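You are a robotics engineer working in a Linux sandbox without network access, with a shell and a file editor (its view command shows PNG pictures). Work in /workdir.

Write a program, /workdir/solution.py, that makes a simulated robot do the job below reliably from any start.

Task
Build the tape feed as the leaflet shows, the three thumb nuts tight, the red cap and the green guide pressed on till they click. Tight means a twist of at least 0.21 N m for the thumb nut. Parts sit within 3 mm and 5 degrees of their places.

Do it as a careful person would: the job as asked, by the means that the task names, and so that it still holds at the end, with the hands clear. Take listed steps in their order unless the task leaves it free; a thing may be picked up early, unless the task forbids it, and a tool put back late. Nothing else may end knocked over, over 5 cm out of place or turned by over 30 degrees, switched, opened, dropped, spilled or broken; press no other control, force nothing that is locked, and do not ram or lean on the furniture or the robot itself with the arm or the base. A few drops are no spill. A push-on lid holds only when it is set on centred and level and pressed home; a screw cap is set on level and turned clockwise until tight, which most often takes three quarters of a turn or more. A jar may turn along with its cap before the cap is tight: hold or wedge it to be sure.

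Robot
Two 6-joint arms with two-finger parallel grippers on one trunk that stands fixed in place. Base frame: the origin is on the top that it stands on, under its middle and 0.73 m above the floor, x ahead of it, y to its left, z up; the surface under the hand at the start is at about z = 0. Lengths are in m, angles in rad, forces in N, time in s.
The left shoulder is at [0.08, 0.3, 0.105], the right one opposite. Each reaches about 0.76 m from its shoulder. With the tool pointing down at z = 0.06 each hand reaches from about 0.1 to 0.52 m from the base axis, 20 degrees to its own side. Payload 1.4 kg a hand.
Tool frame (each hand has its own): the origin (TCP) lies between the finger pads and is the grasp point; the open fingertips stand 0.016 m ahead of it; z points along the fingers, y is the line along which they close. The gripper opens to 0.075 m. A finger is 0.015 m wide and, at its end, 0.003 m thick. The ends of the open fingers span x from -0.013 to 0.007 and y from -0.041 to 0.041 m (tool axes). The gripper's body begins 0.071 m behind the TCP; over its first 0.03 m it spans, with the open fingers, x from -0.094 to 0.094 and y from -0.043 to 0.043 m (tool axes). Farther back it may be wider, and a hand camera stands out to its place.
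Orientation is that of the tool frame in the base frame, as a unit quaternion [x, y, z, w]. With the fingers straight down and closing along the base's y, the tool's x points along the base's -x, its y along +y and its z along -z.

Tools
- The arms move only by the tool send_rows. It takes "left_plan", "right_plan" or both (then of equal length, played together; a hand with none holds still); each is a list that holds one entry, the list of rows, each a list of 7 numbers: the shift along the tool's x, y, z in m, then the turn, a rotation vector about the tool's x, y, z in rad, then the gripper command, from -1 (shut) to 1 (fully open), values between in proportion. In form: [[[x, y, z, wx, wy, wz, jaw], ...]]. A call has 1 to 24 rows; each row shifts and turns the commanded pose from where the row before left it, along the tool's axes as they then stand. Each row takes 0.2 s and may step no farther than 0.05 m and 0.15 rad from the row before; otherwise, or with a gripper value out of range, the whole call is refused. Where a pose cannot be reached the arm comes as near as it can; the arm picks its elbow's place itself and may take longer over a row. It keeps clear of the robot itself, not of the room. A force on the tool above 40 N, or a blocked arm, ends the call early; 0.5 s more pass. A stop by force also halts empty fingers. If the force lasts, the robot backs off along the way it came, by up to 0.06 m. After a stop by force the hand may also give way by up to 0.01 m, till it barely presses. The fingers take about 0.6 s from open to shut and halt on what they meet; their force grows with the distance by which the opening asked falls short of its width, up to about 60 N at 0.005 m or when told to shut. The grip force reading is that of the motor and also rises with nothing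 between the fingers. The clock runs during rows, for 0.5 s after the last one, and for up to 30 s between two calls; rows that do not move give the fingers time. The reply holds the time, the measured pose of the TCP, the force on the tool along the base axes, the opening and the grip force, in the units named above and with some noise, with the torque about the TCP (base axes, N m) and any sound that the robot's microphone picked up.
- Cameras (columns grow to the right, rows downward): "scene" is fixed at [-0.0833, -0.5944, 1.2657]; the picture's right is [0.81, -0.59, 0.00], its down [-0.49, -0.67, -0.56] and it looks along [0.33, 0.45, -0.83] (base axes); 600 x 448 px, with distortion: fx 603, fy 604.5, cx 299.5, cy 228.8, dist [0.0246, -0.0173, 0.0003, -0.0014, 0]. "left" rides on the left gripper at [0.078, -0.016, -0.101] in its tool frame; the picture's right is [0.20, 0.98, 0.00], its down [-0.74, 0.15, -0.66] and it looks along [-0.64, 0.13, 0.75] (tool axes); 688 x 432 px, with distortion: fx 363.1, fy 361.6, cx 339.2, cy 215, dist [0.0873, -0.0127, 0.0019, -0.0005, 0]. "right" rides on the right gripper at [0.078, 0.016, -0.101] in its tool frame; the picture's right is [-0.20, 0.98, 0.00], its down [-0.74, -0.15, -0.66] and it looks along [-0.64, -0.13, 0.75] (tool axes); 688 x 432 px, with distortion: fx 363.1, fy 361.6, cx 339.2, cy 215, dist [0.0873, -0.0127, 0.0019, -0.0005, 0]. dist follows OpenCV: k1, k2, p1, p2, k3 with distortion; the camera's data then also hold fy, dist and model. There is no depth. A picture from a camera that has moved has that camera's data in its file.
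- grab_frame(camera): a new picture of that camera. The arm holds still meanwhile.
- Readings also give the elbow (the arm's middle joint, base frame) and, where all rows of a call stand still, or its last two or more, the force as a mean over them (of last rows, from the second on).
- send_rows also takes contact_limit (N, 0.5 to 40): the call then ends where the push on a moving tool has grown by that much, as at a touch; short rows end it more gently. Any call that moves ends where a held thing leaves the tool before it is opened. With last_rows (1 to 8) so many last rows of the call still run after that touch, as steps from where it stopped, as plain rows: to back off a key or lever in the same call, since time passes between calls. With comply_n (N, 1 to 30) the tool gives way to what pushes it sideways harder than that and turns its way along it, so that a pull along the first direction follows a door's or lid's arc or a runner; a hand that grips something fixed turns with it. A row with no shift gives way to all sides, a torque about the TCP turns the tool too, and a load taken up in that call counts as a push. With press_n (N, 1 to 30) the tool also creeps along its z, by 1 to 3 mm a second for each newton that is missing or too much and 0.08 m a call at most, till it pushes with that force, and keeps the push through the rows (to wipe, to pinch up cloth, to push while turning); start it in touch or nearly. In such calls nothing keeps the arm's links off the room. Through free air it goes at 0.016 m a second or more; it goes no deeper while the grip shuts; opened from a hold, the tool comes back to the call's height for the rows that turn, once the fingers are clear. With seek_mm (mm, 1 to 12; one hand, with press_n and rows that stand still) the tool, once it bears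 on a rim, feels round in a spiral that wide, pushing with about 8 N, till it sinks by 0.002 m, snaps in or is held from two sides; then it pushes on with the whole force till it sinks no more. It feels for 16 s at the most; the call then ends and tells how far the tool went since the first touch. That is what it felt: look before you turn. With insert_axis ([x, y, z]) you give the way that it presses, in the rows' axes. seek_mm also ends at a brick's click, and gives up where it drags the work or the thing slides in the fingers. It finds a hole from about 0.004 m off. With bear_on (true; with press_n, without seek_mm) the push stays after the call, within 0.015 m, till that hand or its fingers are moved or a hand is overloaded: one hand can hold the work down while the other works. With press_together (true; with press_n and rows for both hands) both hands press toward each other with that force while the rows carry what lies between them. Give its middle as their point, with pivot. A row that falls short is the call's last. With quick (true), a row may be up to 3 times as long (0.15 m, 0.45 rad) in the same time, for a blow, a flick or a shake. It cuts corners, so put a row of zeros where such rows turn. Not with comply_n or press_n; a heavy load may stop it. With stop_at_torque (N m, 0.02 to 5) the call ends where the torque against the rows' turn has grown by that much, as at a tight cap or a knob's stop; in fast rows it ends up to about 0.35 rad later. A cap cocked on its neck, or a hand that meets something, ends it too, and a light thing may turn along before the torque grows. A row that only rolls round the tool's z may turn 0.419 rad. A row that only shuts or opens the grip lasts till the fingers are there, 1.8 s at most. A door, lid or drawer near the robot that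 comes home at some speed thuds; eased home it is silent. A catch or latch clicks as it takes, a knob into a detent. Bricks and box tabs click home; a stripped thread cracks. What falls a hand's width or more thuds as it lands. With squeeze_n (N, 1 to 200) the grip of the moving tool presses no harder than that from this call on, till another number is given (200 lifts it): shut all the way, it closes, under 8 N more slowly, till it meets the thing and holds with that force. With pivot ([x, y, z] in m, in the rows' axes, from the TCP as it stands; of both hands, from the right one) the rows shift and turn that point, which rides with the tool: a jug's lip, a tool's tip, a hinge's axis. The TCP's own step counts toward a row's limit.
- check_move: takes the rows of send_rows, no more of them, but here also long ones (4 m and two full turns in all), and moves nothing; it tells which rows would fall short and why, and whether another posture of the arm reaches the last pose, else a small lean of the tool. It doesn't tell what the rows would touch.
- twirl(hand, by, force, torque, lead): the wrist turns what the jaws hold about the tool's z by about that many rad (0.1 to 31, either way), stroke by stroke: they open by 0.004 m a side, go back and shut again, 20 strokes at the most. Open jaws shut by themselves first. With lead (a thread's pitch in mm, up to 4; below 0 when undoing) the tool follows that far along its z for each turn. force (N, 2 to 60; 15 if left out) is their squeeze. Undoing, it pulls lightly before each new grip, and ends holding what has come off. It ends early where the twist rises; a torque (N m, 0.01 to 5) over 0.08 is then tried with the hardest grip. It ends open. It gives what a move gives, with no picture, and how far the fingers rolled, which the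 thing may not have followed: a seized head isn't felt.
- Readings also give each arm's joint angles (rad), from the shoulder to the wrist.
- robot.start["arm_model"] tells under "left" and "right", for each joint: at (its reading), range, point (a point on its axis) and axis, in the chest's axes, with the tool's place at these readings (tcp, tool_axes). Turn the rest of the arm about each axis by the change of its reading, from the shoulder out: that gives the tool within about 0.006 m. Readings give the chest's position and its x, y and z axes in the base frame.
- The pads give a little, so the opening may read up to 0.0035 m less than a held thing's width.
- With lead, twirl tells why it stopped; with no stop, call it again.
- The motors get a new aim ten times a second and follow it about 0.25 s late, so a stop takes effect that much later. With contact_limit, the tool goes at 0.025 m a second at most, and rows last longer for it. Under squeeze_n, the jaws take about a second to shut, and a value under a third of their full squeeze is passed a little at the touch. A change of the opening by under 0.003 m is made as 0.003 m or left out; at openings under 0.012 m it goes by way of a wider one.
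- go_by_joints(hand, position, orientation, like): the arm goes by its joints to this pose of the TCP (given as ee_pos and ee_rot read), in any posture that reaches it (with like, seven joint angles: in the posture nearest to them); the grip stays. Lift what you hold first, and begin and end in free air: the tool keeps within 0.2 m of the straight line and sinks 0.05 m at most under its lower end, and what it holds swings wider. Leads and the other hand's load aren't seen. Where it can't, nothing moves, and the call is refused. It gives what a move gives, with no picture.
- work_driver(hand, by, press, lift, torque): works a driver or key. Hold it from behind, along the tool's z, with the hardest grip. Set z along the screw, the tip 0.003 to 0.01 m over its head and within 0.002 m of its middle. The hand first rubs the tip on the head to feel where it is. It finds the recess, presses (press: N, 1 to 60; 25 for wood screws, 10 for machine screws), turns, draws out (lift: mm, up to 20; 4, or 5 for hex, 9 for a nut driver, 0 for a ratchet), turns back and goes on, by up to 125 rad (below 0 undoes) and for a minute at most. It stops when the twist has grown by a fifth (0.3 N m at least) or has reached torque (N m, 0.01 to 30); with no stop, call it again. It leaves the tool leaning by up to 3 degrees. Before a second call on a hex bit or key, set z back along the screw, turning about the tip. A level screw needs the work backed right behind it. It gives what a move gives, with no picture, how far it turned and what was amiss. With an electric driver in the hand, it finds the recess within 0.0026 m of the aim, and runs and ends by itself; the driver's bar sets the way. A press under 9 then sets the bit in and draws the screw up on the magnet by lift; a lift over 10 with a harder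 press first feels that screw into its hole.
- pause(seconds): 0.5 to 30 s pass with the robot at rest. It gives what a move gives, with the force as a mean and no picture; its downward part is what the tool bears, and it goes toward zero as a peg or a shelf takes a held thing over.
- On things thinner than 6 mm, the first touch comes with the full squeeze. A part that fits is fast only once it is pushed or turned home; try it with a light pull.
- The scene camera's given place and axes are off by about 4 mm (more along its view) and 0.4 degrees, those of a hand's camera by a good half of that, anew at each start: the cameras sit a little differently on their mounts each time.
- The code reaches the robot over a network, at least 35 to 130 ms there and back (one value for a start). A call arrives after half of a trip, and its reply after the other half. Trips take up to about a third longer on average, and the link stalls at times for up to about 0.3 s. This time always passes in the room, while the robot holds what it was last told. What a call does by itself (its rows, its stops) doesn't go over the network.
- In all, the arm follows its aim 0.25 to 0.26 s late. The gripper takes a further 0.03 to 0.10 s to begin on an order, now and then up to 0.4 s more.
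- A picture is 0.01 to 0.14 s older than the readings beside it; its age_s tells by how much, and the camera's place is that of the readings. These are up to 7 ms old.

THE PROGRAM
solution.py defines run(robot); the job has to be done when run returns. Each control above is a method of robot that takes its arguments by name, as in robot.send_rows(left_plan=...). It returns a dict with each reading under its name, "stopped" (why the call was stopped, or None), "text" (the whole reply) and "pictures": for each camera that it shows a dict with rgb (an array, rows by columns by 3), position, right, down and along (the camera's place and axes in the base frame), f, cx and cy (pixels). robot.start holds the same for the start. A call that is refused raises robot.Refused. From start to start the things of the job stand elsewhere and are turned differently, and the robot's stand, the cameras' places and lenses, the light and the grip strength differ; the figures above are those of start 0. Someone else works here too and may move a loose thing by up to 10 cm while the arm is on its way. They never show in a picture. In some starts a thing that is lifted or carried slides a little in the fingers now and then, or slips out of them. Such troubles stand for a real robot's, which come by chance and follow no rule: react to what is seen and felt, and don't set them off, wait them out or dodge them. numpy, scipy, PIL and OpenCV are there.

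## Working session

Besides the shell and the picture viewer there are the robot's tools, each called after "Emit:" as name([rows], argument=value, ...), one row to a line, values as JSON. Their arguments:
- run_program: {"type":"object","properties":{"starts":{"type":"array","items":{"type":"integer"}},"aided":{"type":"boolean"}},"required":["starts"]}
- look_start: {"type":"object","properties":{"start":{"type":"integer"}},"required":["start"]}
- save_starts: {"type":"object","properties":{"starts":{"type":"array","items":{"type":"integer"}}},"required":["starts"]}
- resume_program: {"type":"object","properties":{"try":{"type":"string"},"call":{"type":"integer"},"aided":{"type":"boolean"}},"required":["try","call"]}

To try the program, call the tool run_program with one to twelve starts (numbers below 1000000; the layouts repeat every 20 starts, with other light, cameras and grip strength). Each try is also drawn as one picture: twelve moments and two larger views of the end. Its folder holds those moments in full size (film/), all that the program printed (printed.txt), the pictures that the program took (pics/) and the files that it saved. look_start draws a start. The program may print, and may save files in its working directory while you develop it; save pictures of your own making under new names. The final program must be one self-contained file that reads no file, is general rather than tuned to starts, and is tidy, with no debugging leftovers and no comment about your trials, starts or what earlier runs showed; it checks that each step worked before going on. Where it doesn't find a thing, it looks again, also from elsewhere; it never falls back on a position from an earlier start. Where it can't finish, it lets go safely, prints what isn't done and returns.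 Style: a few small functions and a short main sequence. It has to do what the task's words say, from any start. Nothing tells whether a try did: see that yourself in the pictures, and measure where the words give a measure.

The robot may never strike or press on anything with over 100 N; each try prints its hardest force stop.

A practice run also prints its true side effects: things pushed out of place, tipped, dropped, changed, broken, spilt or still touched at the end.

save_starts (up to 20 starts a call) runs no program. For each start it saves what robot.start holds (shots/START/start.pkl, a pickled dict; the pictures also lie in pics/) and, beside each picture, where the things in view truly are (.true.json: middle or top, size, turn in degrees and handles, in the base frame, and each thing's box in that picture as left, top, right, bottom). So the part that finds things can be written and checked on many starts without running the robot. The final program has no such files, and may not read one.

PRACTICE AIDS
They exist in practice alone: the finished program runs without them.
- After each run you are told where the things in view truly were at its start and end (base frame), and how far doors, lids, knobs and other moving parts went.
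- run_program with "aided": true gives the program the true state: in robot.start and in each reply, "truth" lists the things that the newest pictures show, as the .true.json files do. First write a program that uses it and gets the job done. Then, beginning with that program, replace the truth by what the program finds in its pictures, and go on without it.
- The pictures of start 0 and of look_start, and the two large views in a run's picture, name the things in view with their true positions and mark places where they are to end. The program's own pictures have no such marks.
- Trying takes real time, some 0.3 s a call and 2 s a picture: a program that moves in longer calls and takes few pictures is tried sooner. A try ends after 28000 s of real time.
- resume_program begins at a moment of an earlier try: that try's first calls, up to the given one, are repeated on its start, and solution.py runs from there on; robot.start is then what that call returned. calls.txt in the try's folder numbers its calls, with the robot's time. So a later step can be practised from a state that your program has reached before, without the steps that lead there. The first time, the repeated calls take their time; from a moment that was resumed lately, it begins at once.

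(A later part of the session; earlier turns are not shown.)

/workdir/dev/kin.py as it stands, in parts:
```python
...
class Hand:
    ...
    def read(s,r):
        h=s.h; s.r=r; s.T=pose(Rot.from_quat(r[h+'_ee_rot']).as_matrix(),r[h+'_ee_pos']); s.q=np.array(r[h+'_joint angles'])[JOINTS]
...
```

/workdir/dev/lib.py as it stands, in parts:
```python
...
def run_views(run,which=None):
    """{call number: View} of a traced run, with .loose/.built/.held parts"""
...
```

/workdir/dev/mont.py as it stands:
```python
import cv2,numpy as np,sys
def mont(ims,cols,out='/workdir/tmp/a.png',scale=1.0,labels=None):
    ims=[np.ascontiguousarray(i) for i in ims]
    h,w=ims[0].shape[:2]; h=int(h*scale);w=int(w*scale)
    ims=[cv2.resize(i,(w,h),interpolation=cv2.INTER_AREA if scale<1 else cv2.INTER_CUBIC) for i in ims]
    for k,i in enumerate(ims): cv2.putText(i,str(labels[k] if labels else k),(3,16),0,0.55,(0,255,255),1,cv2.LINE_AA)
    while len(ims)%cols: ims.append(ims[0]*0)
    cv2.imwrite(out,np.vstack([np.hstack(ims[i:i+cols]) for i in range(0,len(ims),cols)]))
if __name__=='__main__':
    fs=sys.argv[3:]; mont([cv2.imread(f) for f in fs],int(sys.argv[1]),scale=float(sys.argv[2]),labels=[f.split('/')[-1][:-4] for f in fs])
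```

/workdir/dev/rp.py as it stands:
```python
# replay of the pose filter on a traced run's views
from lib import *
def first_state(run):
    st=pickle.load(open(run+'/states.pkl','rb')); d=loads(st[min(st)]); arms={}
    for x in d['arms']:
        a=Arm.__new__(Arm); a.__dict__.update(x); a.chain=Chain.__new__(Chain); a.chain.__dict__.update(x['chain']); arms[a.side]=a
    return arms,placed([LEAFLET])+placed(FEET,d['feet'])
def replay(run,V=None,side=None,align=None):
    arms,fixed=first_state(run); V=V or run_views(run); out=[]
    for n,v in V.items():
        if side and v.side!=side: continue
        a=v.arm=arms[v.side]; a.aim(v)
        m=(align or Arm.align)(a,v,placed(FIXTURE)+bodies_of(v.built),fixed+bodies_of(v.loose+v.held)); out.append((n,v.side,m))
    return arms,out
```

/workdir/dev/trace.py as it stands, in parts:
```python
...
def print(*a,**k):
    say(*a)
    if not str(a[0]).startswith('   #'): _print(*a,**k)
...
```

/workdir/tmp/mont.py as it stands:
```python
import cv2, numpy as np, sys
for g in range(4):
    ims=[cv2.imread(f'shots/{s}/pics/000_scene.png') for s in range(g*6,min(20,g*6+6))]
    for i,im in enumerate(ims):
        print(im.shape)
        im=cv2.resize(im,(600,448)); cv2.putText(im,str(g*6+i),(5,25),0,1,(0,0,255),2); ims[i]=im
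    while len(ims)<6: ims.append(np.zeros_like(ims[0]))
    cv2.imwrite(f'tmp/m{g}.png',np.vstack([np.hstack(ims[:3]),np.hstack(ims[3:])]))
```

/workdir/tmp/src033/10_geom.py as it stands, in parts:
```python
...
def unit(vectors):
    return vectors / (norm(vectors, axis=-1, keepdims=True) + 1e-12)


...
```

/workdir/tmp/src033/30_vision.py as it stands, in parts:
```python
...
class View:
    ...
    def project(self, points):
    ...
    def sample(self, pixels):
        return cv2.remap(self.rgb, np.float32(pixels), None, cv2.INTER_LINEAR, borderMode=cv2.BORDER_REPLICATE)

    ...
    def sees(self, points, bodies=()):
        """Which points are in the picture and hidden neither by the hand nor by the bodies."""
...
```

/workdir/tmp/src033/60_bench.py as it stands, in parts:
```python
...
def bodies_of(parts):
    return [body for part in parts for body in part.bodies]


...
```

Emit:
run_program(starts=[200,201,202,203,204,205,206,207,214,209,210,211], aided=true)

```text
start 200: the program ran to its end; ended at 1200 s after 554 calls; force stops 0; side effects: none; picture: runs/034_start200/film.png
truly, at the start (base frame, m): brake ring middle [0.475, 0.297, 0.014], turned -73.0 degrees; reel platter middle [0.32, 0.415, 0.019], turned -90.0 degrees; small tape reel middle [0.362, 0.579, 0.019], turned -178.0 degrees; reel cover middle [0.465, 0.415, 0.024], turned -90.0 degrees; guide roller middle [0.481, -0.354, 0.014], turned -169.0 degrees; brass spacer middle [0.488, 0.249, 0.014], turned -165.0 degrees; rubber roller middle [0.363, -0.145, 0.022], turned 94.0 degrees; brass spacer middle [0.435, 0.115, 0.014], turned 95.0 degrees; guide roller middle [0.252, -0.081, 0.022], turned -139.0 degrees; pillar sleeve middle [0.224, -0.153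, 0.007], turned -90.0 degrees; pillar sleeve middle [0.473, -0.116, 0.034], turned -153.0 degrees; roller bridge middle [0.42, -0.17, 0.029], turned -90.0 degrees; thumb nut middle [0.445, 0.055, 0.016], turned 163.0 degrees; thumb nut middle [0.496, 0.103, 0.016], turned 152.0 degrees; thumb nut middle [0.484, 0.515, 0.016], turned -12.0 degrees; oil cap middle [0.325, -0.286, 0.017], turned 46.0 degrees
truly, at the end (base frame, m): reel platter middle [0.335, 0.253, 0.04], turned -110.0 degrees; small tape reel middle [0.335, 0.253, 0.043], turned 129.0 degrees; reel cover middle [0.335, 0.253, 0.055], turned -137.0 degrees; brass spacer middle [0.324, 0.098, 0.026], turned 137.0 degrees; rubber roller middle [0.324, 0.097, 0.045], turned -147.0 degrees; pillar sleeve middle [0.335, 0.027, 0.04], turned -128.0 degrees; pillar sleeve middle [0.335, 0.167, 0.04], turned -154.0 degrees; roller bridge middle [0.335, 0.098, 0.063], turned -91.0 degrees; thumb nut middle [0.335, 0.253, 0.077], turned 124.0 degrees; thumb nut middle [0.335, 0.167, 0.074], turned -28.0 degrees; thumb nut middle [0.335, 0.027, 0.074], turned -116.0 degrees; oil cap middle [0.324, 0.097, 0.075], turned 33.0 degrees; tape guide middle [0.335, -0.007, 0.041], turned -90.0 degrees
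The tape feed is built.

start 201: the program ran to its end; ended at 1263 s after 568 calls; force stops 0; side effects: none; picture: runs/034_start201/film.png
truly, at the start (base frame, m): brake ring middle [0.448, 0.3, 0.014], turned 87.0 degrees; reel platter middle [0.313, 0.409, 0.019], turned -166.0 degrees; reel cover middle [0.465, 0.415, 0.024], turned -90.0 degrees; brass spacer middle [0.51, -0.04, 0.014], turned 155.0 degrees; brass spacer middle [0.487, 0.25, 0.014], turned -27.0 degrees; rubber roller middle [0.31, -0.082, 0.022], turned -19.0 degrees; brass spacer middle [0.462, -0.04, 0.014], turned 122.0 degrees; guide roller middle [0.269, -0.146, 0.022], turned 19.0 degrees; pillar sleeve middle [0.495, -0.11, 0.034], turned -90.0 degrees; pillar sleeve middle [0.495, -0.17, 0.034], turned -90.0 degrees; roller bridge middle [0.42, -0.17, 0.029], turned -90.0 degrees; thumb nut middle [0.465, 0.03, 0.016], turned -90.0 degrees; thumb nut middle [0.506, 0.168, 0.016], turned -9.0 degrees; thumb nut middle [0.523, 0.52, 0.016], turned -159.0 degrees; oil cap middle [0.57, -0.282, 0.008], turned 89.0 degrees; tape guide middle [0.44, -0.292, 0.018], turned 77.0 degrees
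truly, at the end (base frame, m): reel platter middle [0.335, 0.253, 0.04], turned -166.0 degrees; small tape reel middle [0.335, 0.253, 0.043], turned 41.0 degrees; reel cover middle [0.335, 0.253, 0.055], turned -120.0 degrees; rubber roller middle [0.324, 0.098, 0.045], turned 10.0 degrees; pillar sleeve middle [0.336, 0.168, 0.04], turned -17.0 degrees; pillar sleeve middle [0.335, 0.027, 0.04], turned -91.0 degrees; roller bridge middle [0.334, 0.097, 0.063], turned -90.0 degrees; thumb nut middle [0.335, 0.167, 0.074], turned -123.0 degrees; thumb nut middle [0.335, 0.253, 0.077], turned -58.0 degrees; thumb nut middle [0.335, 0.027, 0.074], turned 139.0 degrees; oil cap middle [0.324, 0.097, 0.075], turned 174.0 degrees; tape guide middle [0.335, -0.007, 0.041], turned -90.0 degrees; tape feed base middle [0.335, 0.145, 0.044], turned -90.0 degrees
Trying anew: the red cap is not home.
The tape feed is built.

start 202: the program ran to its end; ended at 1345 s after 605 calls; force stops 0; side effects: none; picture: runs/034_start202/film.png
truly, at the start (base frame, m): brake ring middle [0.451, 0.261, 0.014], turned -147.0 degrees; reel platter middle [0.258, 0.384, 0.019], turned -96.0 degrees; small tape reel middle [0.434, 0.548, 0.019], turned 127.0 degrees; reel cover middle [0.435, 0.37, 0.024], turned 149.0 degrees; brass spacer middle [0.475, 0.098, 0.014], turned 171.0 degrees; guide roller middle [0.301, -0.32, 0.022], turned -114.0 degrees; brass spacer middle [0.512, 0.051, 0.014], turned -16.0 degrees; rubber roller middle [0.323, -0.13, 0.022], turned -15.0 degrees; brass spacer middle [0.502, 0.172, 0.014], turned 61.0 degrees; guide roller middle [0.259, -0.13, 0.022], turned -17.0 degrees; pillar sleeve middle [0.351, -0.202, 0.028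], turned 162.0 degrees; pillar sleeve middle [0.369, -0.166, 0.028], turned 53.0 degrees; roller bridge middle [0.42, -0.22, 0.029], turned -90.0 degrees; thumb nut middle [0.443, -0.013, 0.016], turned -144.0 degrees; thumb nut middle [0.439, -0.11, 0.016], turned 142.0 degrees; oil cap middle [0.371, -0.305, 0.017], turned -9.0 degrees
truly, at the end (base frame, m): reel platter middle [0.335, 0.203, 0.04], turned -129.0 degrees; small tape reel middle [0.335, 0.203, 0.043], turned 73.0 degrees; reel cover middle [0.335, 0.203, 0.055], turned 118.0 degrees; rubber roller middle [0.324, 0.047, 0.045], turned -16.0 degrees; pillar sleeve middle [0.335, -0.023, 0.04], turned -109.0 degrees; pillar sleeve middle [0.335, 0.117, 0.04], turned 173.0 degrees; roller bridge middle [0.335, 0.048, 0.063], turned -90.0 degrees; thumb nut middle [0.335, 0.117, 0.074], turned 54.0 degrees; thumb nut middle [0.335, -0.023, 0.074], turned -21.0 degrees; thumb nut middle [0.335, 0.203, 0.077], turned 101.0 degrees; oil cap middle [0.324, 0.047, 0.075], turned 34.0 degrees; tape guide middle [0.335, -0.057, 0.041], turned -90.0 degrees
Trying anew: the spacer does not lie as expected.
Trying anew: stopped in row 5 (left hand): the held thing left the tool; the commanded pose is now the measured one.
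Trying anew: the platter is not in the fingers.
Trying anew: the sleeve does not lie as expected.
The tape feed is built.

start 203: the program ran to its end; ended at 1144 s after 528 calls; force stops 0; side effects: none; picture: runs/034_start203/film.png
truly, at the start (base frame, m): brake ring middle [0.443, 0.318, 0.014], turned 149.0 degrees; reel platter middle [0.211, 0.456, 0.019], turned -69.0 degrees; small tape reel middle [0.19, 0.665, 0.016], turned -177.0 degrees; reel cover middle [0.415, 0.465, 0.024], turned -90.0 degrees; brass spacer middle [0.375, 0.101, 0.014], turned 9.0 degrees; guide roller middle [0.318, -0.19, 0.022], turned -90.0 degrees; brass spacer middle [0.442, 0.215, 0.014], turned -63.0 degrees; rubber roller middle [0.204, -0.096, 0.022], turned -175.0 degrees; brass spacer middle [0.461, 0.069, 0.014], turned -117.0 degrees; guide roller middle [0.285, -0.115, 0.022], turned -90.0 degrees; pillar sleeve middle [0.308, -0.079, 0.028], turned -4.0 degrees; pillar sleeve middle [0.42, -0.08, 0.034], turned -114.0 degrees; roller bridge middle [0.37, -0.12, 0.029], turned -90.0 degrees; thumb nut middle [0.264, -0.019, 0.016], turned -118.0 degrees; thumb nut middle [0.391, 0.052, 0.016], turned -84.0 degrees; thumb nut middle [0.208, 0.567, 0.016], turned -135.0 degrees
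truly, at the end (base frame, m): reel platter middle [0.285, 0.303, 0.04], turned -100.0 degrees; small tape reel middle [0.286, 0.304, 0.043], turned -26.0 degrees; reel cover middle [0.285, 0.303, 0.055], turned -75.0 degrees; rubber roller middle [0.274, 0.147, 0.045], turned -69.0 degrees; roller bridge middle [0.286, 0.146, 0.063], turned -90.0 degrees; thumb nut middle [0.285, 0.077, 0.074], turned -88.0 degrees; thumb nut middle [0.285, 0.217, 0.074], turned 93.0 degrees; thumb nut middle [0.285, 0.303, 0.077], turned 174.0 degrees; oil cap middle [0.274, 0.147, 0.075], turned -27.0 degrees; tape guide middle [0.285, 0.043, 0.041], turned -89.0 degrees; tape feed base middle [0.285, 0.195, 0.044], turned -90.0 degrees; tape feed board middle [0.338, 0.195, 0.014], turned -90.0 degrees
The tape feed is built.

start 204: the program ran to its end; ended at 1171 s after 556 calls; force stops 0; side effects: none; picture: runs/034_start204/film.png
truly, at the start (base frame, m): brake ring middle [0.494, 0.272, 0.014], turned 44.0 degrees; reel platter middle [0.32, 0.415, 0.019], turned -90.0 degrees; small tape reel middle [0.417, 0.605, 0.019], turned 51.0 degrees; reel cover middle [0.491, 0.446, 0.024], turned 60.0 degrees; brass spacer middle [0.509, 0.139, 0.014], turned -20.0 degrees; guide roller middle [0.336, -0.315, 0.022], turned -13.0 degrees; brass spacer middle [0.433, 0.322, 0.014], turned 136.0 degrees; rubber roller middle [0.233, -0.059, 0.017], turned 137.0 degrees; brass spacer middle [0.434, 0.101, 0.014], turned 28.0 degrees; pillar sleeve middle [0.334, -0.086, 0.028], turned -62.0 degrees; pillar sleeve middle [0.495, -0.17, 0.034], turned -90.0 degrees; roller bridge middle [0.42, -0.17, 0.029], turned -90.0 degrees; thumb nut middle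 [0.504, 0.034, 0.016], turned -30.0 degrees; thumb nut middle [0.468, 0.185, 0.016], turned -136.0 degrees; thumb nut middle [0.265, 0.602, 0.016], turned -156.0 degrees; oil cap middle [0.321, -0.223, 0.017], turned 118.0 degrees
truly, at the end (base frame, m): reel platter middle [0.335, 0.253, 0.04], turned -101.0 degrees; small tape reel middle [0.335, 0.253, 0.043], turned 5.0 degrees; reel cover middle [0.335, 0.254, 0.055], turned -16.0 degrees; guide roller middle [0.346, 0.063, 0.045], turned -45.0 degrees; rubber roller middle [0.324, 0.097, 0.045], turned -117.0 degrees; pillar sleeve middle [0.335, 0.167, 0.04], turned -45.0 degrees; pillar sleeve middle [0.335, 0.028, 0.04], turned -87.0 degrees; roller bridge middle [0.335, 0.096, 0.063], turned -91.0 degrees; thumb nut middle [0.335, 0.027, 0.074], turned 19.0 degrees; thumb nut middle [0.335, 0.167, 0.074], turned -163.0 degrees; thumb nut middle [0.335, 0.253, 0.077], turned 130.0 degrees; oil cap middle [0.324, 0.097, 0.075], turned 87.0 degrees; tape guide middle [0.335, -0.007, 0.041], turned -88.0 degrees
Trying anew: the guide roller does not lie as expected.
The tape feed is built.

start 205: the program ran to its end; ended at 1291 s after 592 calls; force stops 0; side effects: none; picture: runs/034_start205/film.png
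truly, at the start (base frame, m): brake ring middle [0.434, 0.206, 0.014], turned -164.0 degrees; reel platter middle [0.27, 0.365, 0.019], turned -90.0 degrees; small tape reel middle [0.386, 0.526, 0.019], turned 172.0 degrees; reel cover middle [0.415, 0.365, 0.024], turned -90.0 degrees; brass spacer middle [0.384, 0.157, 0.014], turned -55.0 degrees; brass spacer middle [0.441, 0.117, 0.014], turned -5.0 degrees; rubber roller middle [0.22, -0.163, 0.022], turned 128.0 degrees; brass spacer middle [0.403, 0.286, 0.014], turned -156.0 degrees; guide roller middle [0.211, -0.106, 0.022], turned -96.0 degrees; pillar sleeve middle [0.303, -0.181, 0.028], turned -91.0 degrees; pillar sleeve middle [0.44, -0.137, 0.034], turned -20.0 degrees; roller bridge middle [0.37, -0.22, 0.029], turned -90.0 degrees; thumb nut middle [0.445, -0.01, 0.016], turned 29.0 degrees; thumb nut middle [0.389, -0.093, 0.016], turned -57.0 degrees; oil cap middle [0.449, -0.373, 0.017], turned 115.0 degrees; tape guide middle [0.222, -0.342, 0.018], turned 33.0 degrees
truly, at the end (base frame, m): reel platter middle [0.285, 0.203, 0.04], turned -76.0 degrees; small tape reel middle [0.285, 0.202, 0.043], turned 139.0 degrees; reel cover middle [0.285, 0.203, 0.055], turned -91.0 degrees; rubber roller middle [0.274, 0.047, 0.045], turned 128.0 degrees; pillar sleeve middle [0.285, 0.118, 0.04], turned -61.0 degrees; pillar sleeve middle [0.284, -0.023, 0.04], turned -21.0 degrees; roller bridge middle [0.285, 0.048, 0.063], turned -90.0 degrees; thumb nut middle [0.285, 0.117, 0.074], turned -164.0 degrees; thumb nut middle [0.285, -0.023, 0.074], turned 126.0 degrees; thumb nut middle [0.285, 0.203, 0.077], turned -166.0 degrees; oil cap middle [0.274, 0.047, 0.075], turned 99.0 degrees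; tape guide middle [0.285, -0.057, 0.041], turned -90.0 degrees
The tape feed is built.

start 206: the program ran to its end; ended at 1170 s after 527 calls; force stops 0; side effects: none; picture: runs/034_start206/film.png
truly, at the start (base frame, m): brake ring middle [0.465, 0.309, 0.014], turned 170.0 degrees; reel platter middle [0.32, 0.415, 0.019], turned -90.0 degrees; small tape reel middle [0.443, 0.561, 0.019], turned 30.0 degrees; reel cover middle [0.465, 0.415, 0.024], turned -90.0 degrees; brass spacer middle [0.492, 0.182, 0.014], turned 65.0 degrees; guide roller middle [0.416, -0.298, 0.022], turned -84.0 degrees; brass spacer middle [0.443, 0.154, 0.014], turned 180.0 degrees; rubber roller middle [0.335, -0.095, 0.022], turned -90.0 degrees; brass spacer middle [0.467, 0.069, 0.014], turned -90.0 degrees; guide roller middle [0.277, -0.085, 0.022], turned -125.0 degrees; pillar sleeve middle [0.485, -0.179, 0.034], turned 59.0 degrees; pillar sleeve middle [0.374, -0.156, 0.028], turned 57.0 degrees; roller bridge middle [0.42, -0.17, 0.029], turned -90.0 degrees; thumb nut middle [0.483, 0.135, 0.016], turned -1.0 degrees; thumb nut middle [0.385, -0.067, 0.016], turned 150.0 degrees; oil cap middle [0.343, -0.274, 0.017], turned 124.0 degrees
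truly, at the end (base frame, m): reel platter middle [0.335, 0.253, 0.04], turned -105.0 degrees; small tape reel middle [0.335, 0.252, 0.043], turned -34.0 degrees; reel cover middle [0.335, 0.253, 0.055], turned -92.0 degrees; brass spacer middle [0.324, 0.097, 0.026], turned 64.0 degrees; guide roller middle [0.346, 0.062, 0.045], turned 35.0 degrees; rubber roller middle [0.324, 0.098, 0.045], turned -105.0 degrees; pillar sleeve middle [0.335, 0.027, 0.04], turned 41.0 degrees; roller bridge middle [0.334, 0.096, 0.063], turned -90.0 degrees; thumb nut middle [0.335, 0.253, 0.077], turned -52.0 degrees; thumb nut middle [0.335, 0.027, 0.074], turned -18.0 degrees; thumb nut middle [0.335, 0.167, 0.074], turned 180.0 degrees; oil cap middle [0.324, 0.097, 0.075], turned 110.0 degrees; tape guide middle [0.335, -0.007, 0.041], turned -90.0 degrees
The tape feed is built.

start 207: the program ran to its end; ended at 1330 s after 601 calls; force stops 0; side effects: none; picture: runs/034_start207/film.png
truly, at the start (base frame, m): brake ring middle [0.504, 0.275, 0.014], turned 178.0 degrees; reel platter middle [0.334, 0.401, 0.019], turned 89.0 degrees; small tape reel middle [0.32, 0.625, 0.017], turned -10.0 degrees; reel cover middle [0.465, 0.415, 0.024], turned -90.0 degrees; brass spacer middle [0.498, 0.054, 0.014], turned -131.0 degrees; brass spacer middle [0.434, 0.207, 0.014], turned 0.0 degrees; rubber roller middle [0.262, -0.162, 0.022], turned -180.0 degrees; brass spacer middle [0.446, 0.173, 0.014], turned -162.0 degrees; guide roller middle [0.256, -0.097, 0.022], turned 52.0 degrees; pillar sleeve middle [0.235, 0.054, 0.019], turned 157.0 degrees; roller bridge middle [0.42, -0.17, 0.029], turned -90.0 degrees; thumb nut middle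 [0.441, -0.011, 0.016], turned 79.0 degrees; thumb nut middle [0.508, 0.131, 0.016], turned 176.0 degrees; thumb nut middle [0.336, 0.526, 0.016], turned 117.0 degrees; oil cap middle [0.205, -0.315, 0.008], turned 99.0 degrees; tape guide middle [0.494, -0.305, 0.018], turned 163.0 degrees
truly, at the end (base frame, m): reel platter middle [0.335, 0.253, 0.04], turned 43.0 degrees; small tape reel middle [0.334, 0.253, 0.043], turned -54.0 degrees; reel cover middle [0.335, 0.253, 0.055], turned -90.0 degrees; guide roller middle [0.346, 0.062, 0.045], turned 79.0 degrees; rubber roller middle [0.324, 0.097, 0.045], turned -134.0 degrees; pillar sleeve middle [0.335, 0.168, 0.04], turned 112.0 degrees; pillar sleeve middle [0.334, 0.027, 0.04], turned 140.0 degrees; roller bridge middle [0.335, 0.096, 0.063], turned -90.0 degrees; thumb nut middle [0.335, 0.027, 0.074], turned 131.0 degrees; thumb nut middle [0.335, 0.167, 0.074], turned 127.0 degrees; thumb nut middle [0.335, 0.253, 0.077], turned 19.0 degrees; oil cap middle [0.324, 0.097, 0.075], turned -173.0 degrees; tape guide middle [0.335, -0.007, 0.041], turned -89.0 degrees
Trying anew: the brake ring is not in the fingers.
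Trying anew: stopped in row 6 (left hand): the held thing left the tool; the commanded pose is now the measured one.
Trying anew: the thumb nut is not in the fingers.
Trying anew: the red cap is not home.
The tape feed is built.

start 214: the program ran to its end; ended at 1186 s after 543 calls; force stops 0; side effects: none; picture: runs/034_start214/film.png
truly, at the start (base frame, m): brake ring middle [0.387, 0.242, 0.014], turned 112.0 degrees; reel platter middle [0.27, 0.465, 0.019], turned -90.0 degrees; small tape reel middle [0.338, 0.631, 0.019], turned -171.0 degrees; reel cover middle [0.415, 0.465, 0.024], turned -90.0 degrees; brass spacer middle [0.376, 0.126, 0.014], turned -122.0 degrees; guide roller middle [0.357, -0.268, 0.022], turned 102.0 degrees; brass spacer middle [0.461, 0.148, 0.014], turned -118.0 degrees; rubber roller middle [0.285, -0.045, 0.022], turned -90.0 degrees; brass spacer middle [0.389, 0.178, 0.014], turned -179.0 degrees; guide roller middle [0.268, -0.125, 0.022], turned -162.0 degrees; pillar sleeve middle [0.242, -0.002, 0.028], turned 133.0 degrees; pillar sleeve middle [0.236, -0.072, 0.028], turned 143.0 degrees; roller bridge middle [0.37, -0.12, 0.029], turned -90.0 degrees; thumb nut middle [0.45, 0.069, 0.016], turned 139.0 degrees; thumb nut middle [0.446, -0.016, 0.016], turned 2.0 degrees; thumb nut middle [0.235, 0.642, 0.016], turned 109.0 degrees
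truly, at the end (base frame, m): reel platter middle [0.285, 0.303, 0.04], turned -90.0 degrees; small tape reel middle [0.285, 0.303, 0.043], turned 112.0 degrees; reel cover middle [0.285, 0.303, 0.055], turned -76.0 degrees; rubber roller middle [0.273, 0.147, 0.045], turned -90.0 degrees; pillar sleeve middle [0.285, 0.217, 0.04], turned 133.0 degrees; pillar sleeve middle [0.285, 0.077, 0.04], turned 142.0 degrees; roller bridge middle [0.284, 0.148, 0.063], turned -90.0 degrees; thumb nut middle [0.285, 0.217, 0.074], turned -41.0 degrees; thumb nut middle [0.285, 0.077, 0.074], turned -43.0 degrees; thumb nut middle [0.285, 0.303, 0.077], turned 115.0 degrees; oil cap middle [0.274, 0.147, 0.075], turned -130.0 degrees; tape guide middle [0.285, 0.043, 0.041], turned -90.0 degrees; tape feed base middle [0.285, 0.195, 0.044], turned -90.0 degrees; tape feed board middle [0.338, 0.195, 0.014], turned -90.0 degrees
Trying anew: the red cap is not home.
The tape feed is built.

start 209: the program ran to its end; ended at 1265 s after 564 calls; force stops 0; side effects: none; picture: runs/034_start209/film.png
truly, at the start (base frame, m): brake ring middle [0.415, 0.225, 0.014], turned -90.0 degrees; reel platter middle [0.27, 0.365, 0.019], turned -90.0 degrees; small tape reel middle [0.401, 0.501, 0.019], turned -98.0 degrees; reel cover middle [0.415, 0.365, 0.024], turned -90.0 degrees; brass spacer middle [0.433, 0.069, 0.014], turned 26.0 degrees; guide roller middle [0.171, -0.332, 0.014], turned 81.0 degrees; brass spacer middle [0.384, 0.075, 0.014], turned -127.0 degrees; rubber roller middle [0.285, -0.145, 0.022], turned -90.0 degrees; brass spacer middle [0.425, 0.02, 0.014], turned -146.0 degrees; guide roller middle [0.285, -0.215, 0.022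], turned -90.0 degrees; pillar sleeve middle [0.456, -0.13, 0.034], turned -174.0 degrees; pillar sleeve middle [0.235, -0.143, 0.028], turned -114.0 degrees; roller bridge middle [0.37, -0.22, 0.029], turned -90.0 degrees; thumb nut middle [0.43, -0.026, 0.016], turned -177.0 degrees; thumb nut middle [0.399, -0.113, 0.016], turned 99.0 degrees; thumb nut middle [0.189, 0.538, 0.009], turned 146.0 degrees
truly, at the end (base frame, m): reel platter middle [0.285, 0.203, 0.04], turned -124.0 degrees; small tape reel middle [0.284, 0.202, 0.043], turned -146.0 degrees; reel cover middle [0.284, 0.203, 0.055], turned -91.0 degrees; rubber roller middle [0.274, 0.048, 0.045], turned -123.0 degrees; pillar sleeve middle [0.284, 0.117, 0.04], turned -130.0 degrees; roller bridge middle [0.285, 0.047, 0.063], turned -90.0 degrees; thumb nut middle [0.285, 0.117, 0.074], turned -113.0 degrees; thumb nut middle [0.285, -0.023, 0.074], turned 128.0 degrees; thumb nut middle [0.285, 0.203, 0.077], turned -14.0 degrees; oil cap middle [0.274, 0.047, 0.075], turned 7.0 degrees; tape guide middle [0.285, -0.057, 0.041], turned -90.0 degrees
The tape feed is built.

start 210: the program ran to its end; ended at 1330 s after 599 calls; force stops 0; side effects: none; picture: runs/034_start210/film.png
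truly, at the start (base frame, m): brake ring middle [0.493, 0.321, 0.014], turned -158.0 degrees; reel platter middle [0.301, 0.424, 0.019], turned 11.0 degrees; small tape reel middle [0.448, 0.625, 0.017], turned -105.0 degrees; reel cover middle [0.502, 0.442, 0.024], turned 57.0 degrees; brass spacer middle [0.441, 0.103, 0.014], turned -47.0 degrees; guide roller middle [0.331, -0.339, 0.018], turned 88.0 degrees; brass spacer middle [0.505, 0.174, 0.014], turned 5.0 degrees; rubber roller middle [0.239, -0.148, 0.018], turned -111.0 degrees; brass spacer middle [0.494, 0.109, 0.014], turned -89.0 degrees; guide roller middle [0.335, -0.165, 0.022], turned -90.0 degrees; pillar sleeve middle [0.325, -0.127, 0.028], turned 101.0 degrees; pillar sleeve middle [0.288, -0.141, 0.028], turned -81.0 degrees; roller bridge middle [0.42, -0.17, 0.029], turned -90.0 degrees; thumb nut middle [0.28, 0.622, 0.012], turned 88.0 degrees; oil cap middle [0.264, -0.246, 0.017], turned -180.0 degrees; tape guide middle [0.45, -0.293, 0.018], turned 129.0 degrees
truly, at the end (base frame, m): reel platter middle [0.335, 0.253, 0.04], turned -50.0 degrees; small tape reel middle [0.335, 0.253, 0.043], turned -148.0 degrees; reel cover middle [0.335, 0.254, 0.055], turned 42.0 degrees; guide roller middle [0.346, 0.062, 0.045], turned -105.0 degrees; pillar sleeve middle [0.335, 0.167, 0.04], turned 144.0 degrees; roller bridge middle [0.334, 0.097, 0.063], turned -90.0 degrees; thumb nut middle [0.335, 0.253, 0.077], turned 56.0 degrees; thumb nut middle [0.335, 0.027, 0.074], turned -12.0 degrees; oil cap middle [0.324, 0.097, 0.075], turned 178.0 degrees
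Trying anew: the spacer does not lie as expected.
The tape feed is built.

start 211: the program ran to its end; ended at 1234 s after 585 calls; force stops 0; side effects: none; picture: runs/034_start211/film.png
truly, at the start (base frame, m): brake ring middle [0.432, 0.258, 0.014], turned -89.0 degrees; reel platter middle [0.248, 0.405, 0.018], turned 77.0 degrees; small tape reel middle [0.409, 0.598, 0.019], turned -139.0 degrees; reel cover middle [0.465, 0.415, 0.024], turned -90.0 degrees; brass spacer middle [0.434, 0.098, 0.014], turned 73.0 degrees; guide roller middle [0.405, -0.309, 0.022], turned 5.0 degrees; brass spacer middle [0.504, 0.201, 0.014], turned 68.0 degrees; rubber roller middle [0.348, -0.077, 0.022], turned -37.0 degrees; brass spacer middle [0.401, -0.057, 0.014], turned 141.0 degrees; guide roller middle [0.279, -0.081, 0.022], turned 145.0 degrees; pillar sleeve middle [0.485, -0.091, 0.034], turned -136.0 degrees; pillar sleeve middle [0.28, -0.186, 0.028], turned 50.0 degrees; roller bridge middle [0.42, -0.17, 0.029], turned -90.0 degrees; thumb nut middle [0.293, 0.565, 0.016], turned -130.0 degrees; oil cap middle [0.284, -0.278, 0.017], turned -83.0 degrees; tape guide middle [0.361, -0.236, 0.018], turned -128.0 degrees
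truly, at the end (base frame, m): reel platter middle [0.335, 0.254, 0.04], turned 152.0 degrees; small tape reel middle [0.334, 0.253, 0.043], turned 150.0 degrees; reel cover middle [0.334, 0.253, 0.055], turned -165.0 degrees; pillar sleeve middle [0.335, 0.167, 0.04], turned -60.0 degrees; roller bridge middle [0.335, 0.097, 0.063], turned -90.0 degrees; thumb nut middle [0.335, 0.027, 0.074], turned 21.0 degrees; thumb nut middle [0.335, 0.253, 0.077], turned 115.0 degrees; oil cap middle [0.324, 0.097, 0.075], turned -83.0 degrees; tape guide middle [0.335, -0.007, 0.041], turned -90.0 degrees; tape feed base middle [0.335, 0.145, 0.044], turned -90.0 degrees
Trying anew: the spacer does not lie as expected.
Trying anew: the reel is not home.
The tape feed is built.
```

```bash
cd /workdir; for s in 201 207 214; do echo == $s; sed -n '/red cap cost/,$p' runs/034_start$s/log.txt | cut -c1-190 | grep -v align; done; grep -h "tight" runs/034*/log.txt | sed -E 's/.*tight (\w+) .*(, [-0-9.]+, [-0-9.]+, [-0-9.]+\])/\1 \2/'
```

```text
== 201
#527 t1176 wall1910 red cap cost 2.4 right at [ 236. -431.] yaw -1 lean 45 lift 2.0 op 32 sl 1.23 | at [-11. -48.] yaw 165 lean 45 lift 0.3 op 23 sl 0.36  
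  close: moved [-0.7  0.5  0.3] score 0.90 lift 1.6 op 32 est-true [-0.  -3.2  0.4] tilt 90/90
     settle x2 [ 0.2 -0.4  0.9] bias [ 1.1  2.8 -3.  -1.1  1.   0.6]
  #534 gripped: w 14.6 hold-nominal [-0.  -2.3  1.1]
     in hand [-0.1  0.  -0.4] [ 0. -0.  0.] sup 0.77 true?
     settle x2 [-0.2 -0.3  1.7] bias [ 0.4  4.8 -0.4 -4.1 -1.4  1.3]
  #542 lower to 1.8 [ 0.8 -0.4  0.8] F [-0.1, -1.3, 0.7] w 14.6
     in hand [-0.1  0.  -0.4] [-0.   0.5 -0. ] sup 0.74 true?
  #545 press (28,) {} None [-1.1 -1.2 -0.1] F [-0.8, 1.4, 2.3]
  #548 seat [ 0.2 -0.1  2.3] lean 0.9 sup 0.66 true?
Trying anew: the red cap is not home.
#549 t1218 wall1971 red cap cost 0.4 left at [-11. -48.] yaw -30 lean 7 lift 0.0 op 32 sl 0.39 | at [-11. -48.] yaw -30 lean 8 lift 0.0 op 32 sl 0.42  MOUNTED
  close: moved [0. 0. 0.] score 0.66 lift 0.0 op 32 est-true [ 0.2 -0.1  0.3] tilt 1/0
     settle x1 [-0.2  0.2  1.5] bias [ 0.2  1.4  1.3 -1.6  0.  -1.4]
  #559 gripped: w 14.6 hold-nominal [ 0.1 -0.1 -1.8]
   #560 send_rows {'heard': 'snap'}
  #561 press (28,) {} None [-0.8  0.4 -1.6] F [-1.6, 1.5, 0.6]
  #564 seat [0.1 0.1 1.5] lean 0.6 sup 1.00 est-true [0.1 0.1 1.5] tilt 1/0
The tape feed is built.
cpu 97 wall 2018
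== 207
#564 t1251 wall1960 red cap cost 2.9 right at [-131. -462.] yaw 10 lean 30 lift 0.7 op 32 sl 0.25 | at [-11. -48.] yaw 90 lean 60 lift 0.8 op 23 sl 0.83  
  close: moved [0.3 1.1 0.1] score 1.01 lift 0.7 op 32 est-true [-0.3 -0.7 -0.1] tilt 90/90
     settle x1 [-1.4 -0.1 -0.1] bias [ 0.7 -0.4 -1.8 -0.5  0.6 -0.8]
  #570 gripped: w 14.8 hold-nominal [-0.  -2.   1.5]
     in hand [ 0.7 -0.1 -0.5] [ 0.1 -1.5 -0.1] sup 0.82 est-true [0.4 0.3 0.3] tilt 2/0
     settle x1 [ 0.1 -0.5 -0.1] bias [ 0.   1.5 -2.8  3.4  1.8  3. ]
  #576 lower to 1.8 [0.7 0.1 2.1] F [-1.1, -0.5, -0.4] w 14.8
     in hand [ 0.1 -0.  -0.4] [-0.  -1.7  0.1] sup 0.86 true?
  #579 press (28,) {} None [ 0.7  1.1 -3.9] F [1.2, -1.6, 2.8]
  #582 seat [0.1 0.  1.9] lean 1.0 sup 0.82 true?
Trying anew: the red cap is not home.
#583 t1291 wall2018 red cap cost 0.6 left at [-11. -48.] yaw 75 lean 7 lift 0.0 op 32 sl 0.25 | at [-11. -48.] yaw 75 lean 7 lift 0.0 op 32 sl 0.26  MOUNTED
  close: moved [0. 0. 0.] score 0.82 lift 0.0 op 32 true?
     settle x2 [-0.7  0.2 -0.9] bias [-0.2  1.8 -2.8 -2.1  0.3  0.3]
  #593 gripped: w 14.6 hold-nominal [-0.  -0.1 -1.6]
   #594 send_rows {'heard': 'snap'}
  #595 press (28,) {} None [-1.2  0.2 -1.6] F [0.7, -0.4, -0.4]
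  #598 seat [0.2 0.  1.7] lean 1.3 sup 0.96 true?
The tape feed is built.
cpu 110 wall 2061
== 214
#484 t1048 wall1737 red cap cost 8.8 right at [ 127. -505.] yaw -92 lean 38 lift 1.4 op 32 sl 0.21 | at [ -10. -280.] yaw 30 lean 7 lift 0.0 op 23 sl 0.39 SPARE 
  close: moved [-2.2 -1.   0.1] score 0.84 lift 1.4 op 32 true?
     settle x2 [-0.   0.4 -1. ] bias [ 0.4 -2.1 -0.3  0.3 -2.8 -4.1]
  #492 gripped: w 15.0 hold-nominal [-0.  -1.7  1.4]
     in hand [-0.4  0.1 -0.4] [-0.   0.1  0. ] sup 0.99 true?
     settle x1 [1.  0.1 0.8] bias [-0.7  0.8  1.1  0.1  0.4  1.7]
  #498 lower to 0.0 [ 0.1 -0.9  0.5] F [-0.2, 1.0, 0.5] w 15.0
#500 t1099 wall1785 red cap cost 2.5 right at [ -10. -280.] yaw 30 lean 52 lift 2.2 op 32 sl 0.25 | at [-11. -48.] yaw 180 lean 38 lift 0.0 op 23 sl 0.22  
  close: moved [-1.3 -3.   0.2] score 0.94 lift 2.0 op 32 true?
     settle x2 [-0.1 -0.3 -0.9] bias [ 1.3  0.5  0.1 -3.3  0.7  3.1]
  #507 gripped: w 15.0 hold-nominal [ 0.  -1.1  0.8]
     in hand [ 0.2  0.  -1.3] [-0.1 -0.4 -0.1] sup 0.98 true?
     settle x3 [-0.2 -0.5 -2.2] bias [-0.8  0.3 -0.9 -1.4 -2.2  0.7]
  #516 lower to 1.8 [ 0.2 -0.1  1.7] F [0.1, -1.0, -0.4] w 15.0
     in hand [ 0.3 -0.1 -1.2] [ 0.   1.3 -0. ] sup 0.98 true?
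  #519 press (28,) {} None [-0.8 -0.1 -0.6] F [-0.8, 0.7, 0.9]
  #522 seat [0.  0.1 1.8] lean 0.9 sup 0.70 true?
Trying anew: the red cap is not home.
#523 t1141 wall1851 red cap cost 0.4 left at [-11. -48.] yaw -30 lean 7 lift 0.0 op 32 sl 0.44 | at [-11. -48.] yaw -30 lean 8 lift 0.0 op 32 sl 0.46  MOUNTED
  close: moved [0. 0. 0.] score 0.70 lift 0.0 op 32 true?
     settle x1 [-0.3 -0.   0.1] bias [ 0.9  0.7 -0.6  0.1  1.7 -0.2]
  #534 gripped: w 15.0 hold-nominal [ 0.4 -0.2 -0.3]
   #535 send_rows {'heard': 'snap'}
  #536 press (28,) {} None [-0.5  0.4 -1.6] F [-0.7, 0.3, 2.5]
  #539 seat [0.2 0.2 1.1] lean 0.2 sup 1.00 true?
The tape feed is built.
cpu 108 wall 1900
True , 0.31, 0.36, 0.4]
True , 0.08, 0.31, 0.4]
True , 0.04, 0.25, 0.46]
True , 0.28, 0.33, 0.41]
True , 0.06, 0.31, 0.51]
True , 0.28, 0.19, 0.51]
True , 0.26, 0.33, 0.41]
True , 0.02, 0.16, 0.41]
True , 0.02, 0.35, 0.54]
True , 0.26, 0.35, 0.38]
True , 0.04, 0.33, 0.56]
True , 0.06, 0.06, 0.44]
True , 0.26, 0.25, 0.39]
True , 0.25, 0.37, 0.33]
True , 0.08, 0.31, 0.46]
True , 0.25, 0.23, 0.39]
True , 0.11, 0.3, 0.5]
True , 0.03, 0.28, 0.51]
True , 0.23, 0.28, 0.49]
True , 0.02, 0.13, 0.47]
True , 0.11, 0.33, 0.53]
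True , 0.33, 0.36, 0.44]
True , 0.3, 0.34, 0.49]
True , 0.05, 0.35, 0.52]
True , 0.36, 0.19, 0.47]
True , 0.06, 0.31, 0.49]
True , 0.03, 0.22, 0.48]
True , 0.13, 0.34, 0.38]
True , 0.04, 0.26, 0.42]
True , 0.05, 0.28, 0.41]
True , 0.22, 0.34, 0.41]
True , 0.04, 0.06, 0.4]
True , -0.04, 0.06, 0.42]
True , 0.27, 0.38, 0.43]
True , 0.03, 0.04, 0.47]
True , 0.34, 0.25, 0.43]
```

```bash
cd /workdir; ls start0 start0/pics runs/034_start210/film runs/034_start210/pics | head -50; ls tmp/*.png | head -40
```

```text
runs/034_start210/film:
00_0s.png
01_36s.png
02_103s.png
03_153s.png
04_216s.png
05_300s.png
06_468s.png
07_647s.png
08_803s.png
09_943s.png
10_1163s.png
11_1330s.png

runs/034_start210/pics:
000_left.json
000_left.png
000_right.json
000_right.png
000_scene.json
000_scene.png
008_left.json
008_left.png
010_left.json
010_left.png
013_left.json
013_left.png
015_left.json
015_left.png
017_left.json
017_left.png
020_left.json
020_left.png
022_left.json
022_left.png
026_right.json
026_right.png
028_right.json
028_right.png
031_right.json
031_right.png
033_right.json
033_right.png
035_right.json
035_right.png
043_right.json
043_right.png
052_left.json
052_left.png
056_left.json
tmp/a.png
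tmp/b.png
tmp/b1.png
tmp/b2.png
tmp/b24.png
tmp/b25.png
tmp/b26.png
tmp/b28.png
tmp/b39.png
tmp/m0.png
tmp/m1.png
tmp/m2.png
tmp/m3.png
tmp/r0.png
tmp/r1.png
tmp/r10.png
tmp/r11.png
tmp/r12.png
tmp/r13.png
tmp/r14.png
tmp/r15.png
tmp/r16.png
tmp/r17.png
tmp/r18.png
tmp/r19.png
tmp/r2.png
tmp/r3.png
tmp/r4.png
tmp/r5.png
tmp/r6.png
tmp/r7.png
tmp/r8.png
tmp/r9.png
```

View /workdir/runs/034_start210/film.png

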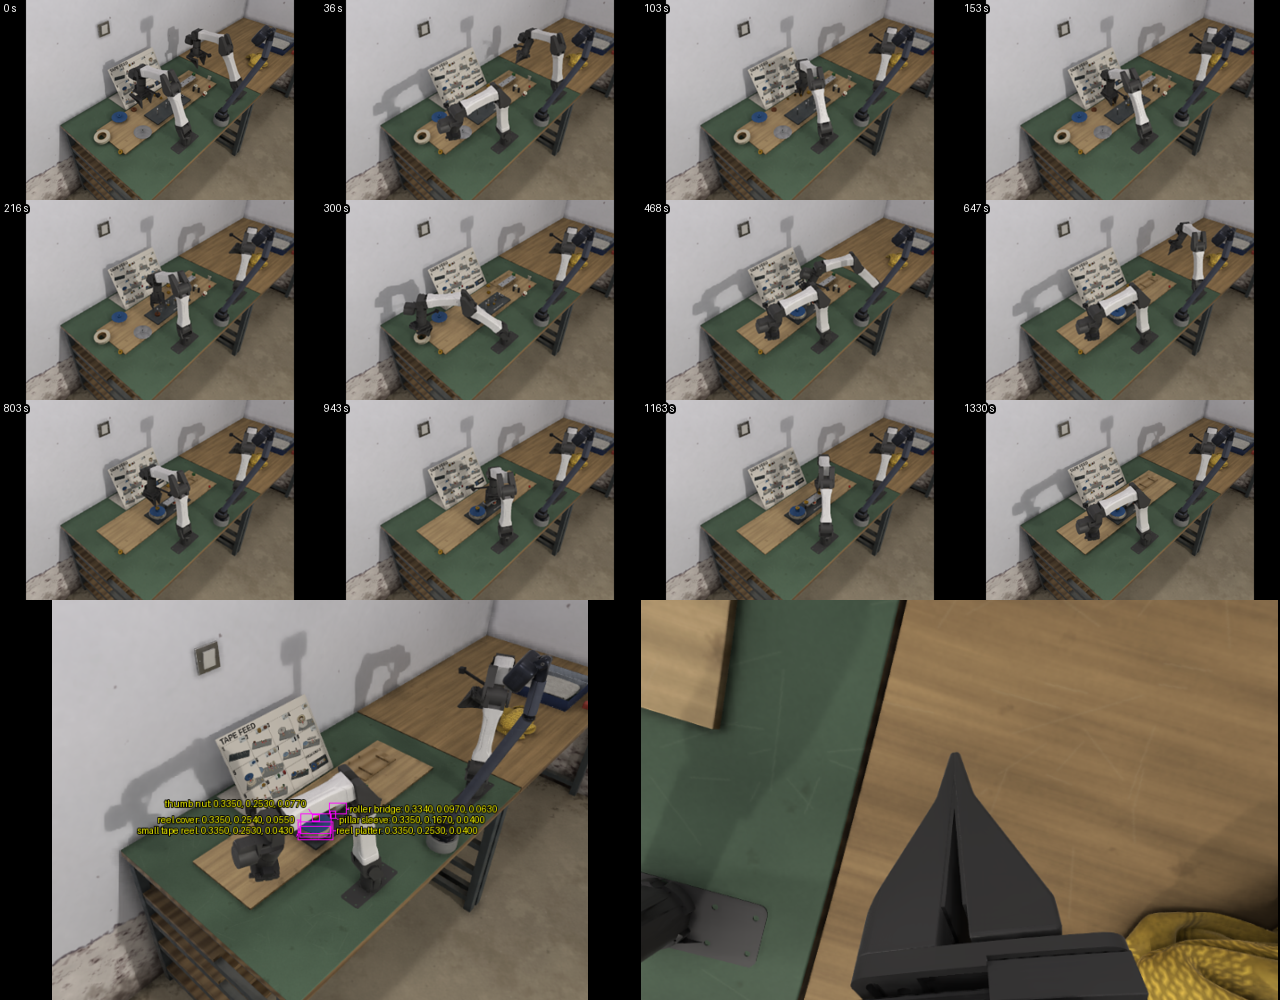

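```bash
cd /workdir; ls shots/0 shots/0/pics | head -30; python3 - <<'E'
import json,glob
print(open('/workdir/shots/3/pics/000_scene.true.json').read()[:1500])
E
```

```text
shots/0:
pics
start.pkl

shots/0/pics:
000_left.json
000_left.png
000_left.true.json
000_right.json
000_right.png
000_right.true.json
000_scene.json
000_scene.png
000_scene.true.json
{"time_s": 0.0, "things": [{"name": "brake ring", "centre": [0.443, 0.318, 0.014], "size": [0.038, 0.038, 0.01], "yaw": 149.0, "tilt": 0, "foot_top_z": [0.009, 0.019], "box": [206, 244, 223, 254]}, {"name": "reel platter", "centre": [0.211, 0.456, 0.019], "size": [0.116, 0.116, 0.019], "yaw": -69.0, "tilt": 0, "foot_top_z": [0.009, 0.028], "box": [219, 285, 279, 313]}, {"name": "small tape reel", "centre": [0.19, 0.665, 0.016], "size": [0.1, 0.1, 0.019], "yaw": -177.0, "tilt": 7, "foot_top_z": [-0.003, 0.034], "box": [145, 321, 206, 367]}, {"name": "reel cover", "centre": [0.415, 0.465, 0.024], "size": [0.104, 0.104, 0.029], "yaw": -90.0, "tilt": 0, "foot_top_z": [0.009, 0.038], "box": [149, 258, 199, 280]}, {"name": "brass spacer", "centre": [0.375, 0.101, 0.014], "size": [0.018, 0.018, 0.01], "yaw": 9.0, "tilt": 0, "foot_top_z": [0.009, 0.02], "box": [290, 226, 297, 233]}, {"name": "guide roller", "centre": [0.318, -0.19, 0.022], "size": [0.03, 0.029, 0.026], "yaw": -90.0, "tilt": 0, "foot_top_z": [0.009, 0.035], "box": [366, 198, 376, 209]}, {"name": "brass spacer", "centre": [0.442, 0.215, 0.014], "size": [0.018, 0.018, 0.01], "yaw": -63.0, "tilt": 0, "foot_top_z": [0.009, 0.02], "box": [240, 233, 247, 239]}, {"name": "rubber roller", "centre": [0.204, -0.096, 0.022], "size": [0.03, 0.029, 0.026], "yaw": -175.0, "tilt": 0, "foot_top_z": [0.009, 0.035], "box": [384, 213, 397, 226]}, {"name": "brass spacer", "centre":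 [0.461, 0.069, 0.014], "size": [0.018, 0.018, 0.01], "ya
```

```bash
cd /workdir/dev; cat sv.py; cat t55.py | head -30
```

```text
# usage: sv.py run half scale n n n ...  -> tmp/a.png crops round the tool's pad (half=0: whole picture)
from lib import *
run=glob.glob('/workdir/runs/'+sys.argv[1]+'*')[0]; half=int(sys.argv[2]); sc=float(sys.argv[3]); ns=[int(a) for a in sys.argv[4:]]
V=run_views(run,ns); ims=[]
for n in ns:
    v=V[n]; allb=placed(FIXTURE)+bodies_of(v.built)
    im=overlay(v,allb if not os.environ.get('NO') else [],bodies_of(v.held+v.loose),scale=sc,col=(255,255,0),gamma=.7)
    if not os.environ.get('NO'): overlay(v,bodies_of(v.held+v.loose),allb,scale=sc,im=im)
    if half: im=crop(v,im,(v.tool@pose((0,0,float(os.environ.get('Z',.025)))))[:3,3],half,sc).copy()
    cv2.putText(im,str(n),(5,20),0,.7,(0,0,255),2); ims.append(im)
cols=max(1,min(len(ims),1500//ims[0].shape[1]))
while len(ims)%cols: ims.append(np.zeros_like(ims[0]))
cv2.imwrite('/workdir/tmp/a.png',np.vstack([np.hstack(ims[i:i+cols]) for i in range(0,len(ims),cols)]))
# crops and paint: t55.py run:n:x:y:z ...
from rp import *
os.path.exists('../tmp/a.png') and os.remove('../tmp/a.png')
C={'wood':(90,160,210),'table':(110,110,110),'plate':(160,110,100),'light':(255,255,255),'black':(0,0,0),'blue':(255,80,0),'brass':(0,200,255),'brown':(30,60,120),'rust':(0,80,200),'red':(0,0,255),'green':(0,200,0)}
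ims=[]
for a in sys.argv[1:]:
    r,n,*at=a.split(':'); n=int(n); at=np.array(at,float)*MM; run=glob.glob('/workdir/runs/'+r+'*')[0]
    arms,fixed=first_state(run); v=run_views(run,[n])[n]
    s=Sight(v,fixed+placed(FIXTURE[2:])+bodies_of(v.built))
    im=np.array([[C[p] for p in row] for row in s.paint],np.uint8); im[~s.open]//=3
    im=cv2.copyMakeBorder(cv2.resize(im,None,fx=6,fy=6,interpolation=0),6,200,6,20,cv2.BORDER_CONSTANT)
    ims+=[crop(v,overlay(v,[],scale=2),at,65,2),crop(v,im,at,65,2)]
    u=v.project(at).astype(int); P=v.rgb[u[1]-12:u[1]+13:6,u[0]-12:u[0]+13:6].reshape(-1,3)+3; L=np.log(P)
    print(a,v.arm.gain if hasattr(v,'arm') else '',[(round(float(l[0]-l[1]),2),round(float(l[2]-l[1]),2),round(float(l.mean()-5.14),1)) for l in L[::2]])
ims+=[ims[-1]*0]*(-len(ims)%6)
cv2.imwrite('../tmp/a.png',np.vstack([np.hstack(ims[i:i+6]) for i in range(0,len(ims),6)]))
```

```bash
cd /workdir/dev; export OMP_NUM_THREADS=1 OPENBLAS_NUM_THREADS=1; rm -f ../tmp/a.png; cat > t60.py <<'E'
# rectified leaflet mosaics from the hand views of runs
from lib import *
ims=[]
for r in sys.argv[1:]:
    run=glob.glob('/workdir/runs/'+r+'*')[0]; V=run_views(run,None) if 0 else None
    import inspect
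    ns=[int(l.split()[0][1:]) for l in open(run+'/log.txt') if ' align ' in l]
    V=run_views(run,ns)
    u,w=np.meshgrid(np.linspace(.215,-.215,500),np.linspace(1,0,350))
    P=np.dstack([.199+.149*w,u,.272*w]); out=np.zeros((350,500,3),np.float32); best=np.zeros((350,500))
    for v in V.values():
        s=v.sees(P[::5,::5].reshape(-1,3),bodies_of(v.held)).reshape(70,100)
        s=cv2.erode(cv2.resize(np.uint8(s),(500,350),interpolation=0),np.ones((15,15)))>0
        if not s.any(): continue
        d=P-v.camera[:3,3]; q=s*np.abs(unit(d)@unit(np.array([-.272,0,.149])))/norm(d,axis=2)**2
        m=q>best; out[m]=v.sample(v.project(P))[m]; best[m]=q[m]
    im=np.uint8(np.clip(out,0,255))[...,::-1].copy(); cv2.putText(im,r[-3:],(5,20),0,.7,(0,0,255),2); ims.append(im[130:])
cv2.imwrite('../tmp/a.png',np.vstack([np.hstack(ims[i:i+3]) for i in range(0,len(ims),3)]))
E
python3 t60.py 034_start200 034_start201 034_start202 034_start203 034_start205 034_start207 034_start209 034_start210 034_start214 2>&1 | tail
```

```text
(no output)
```

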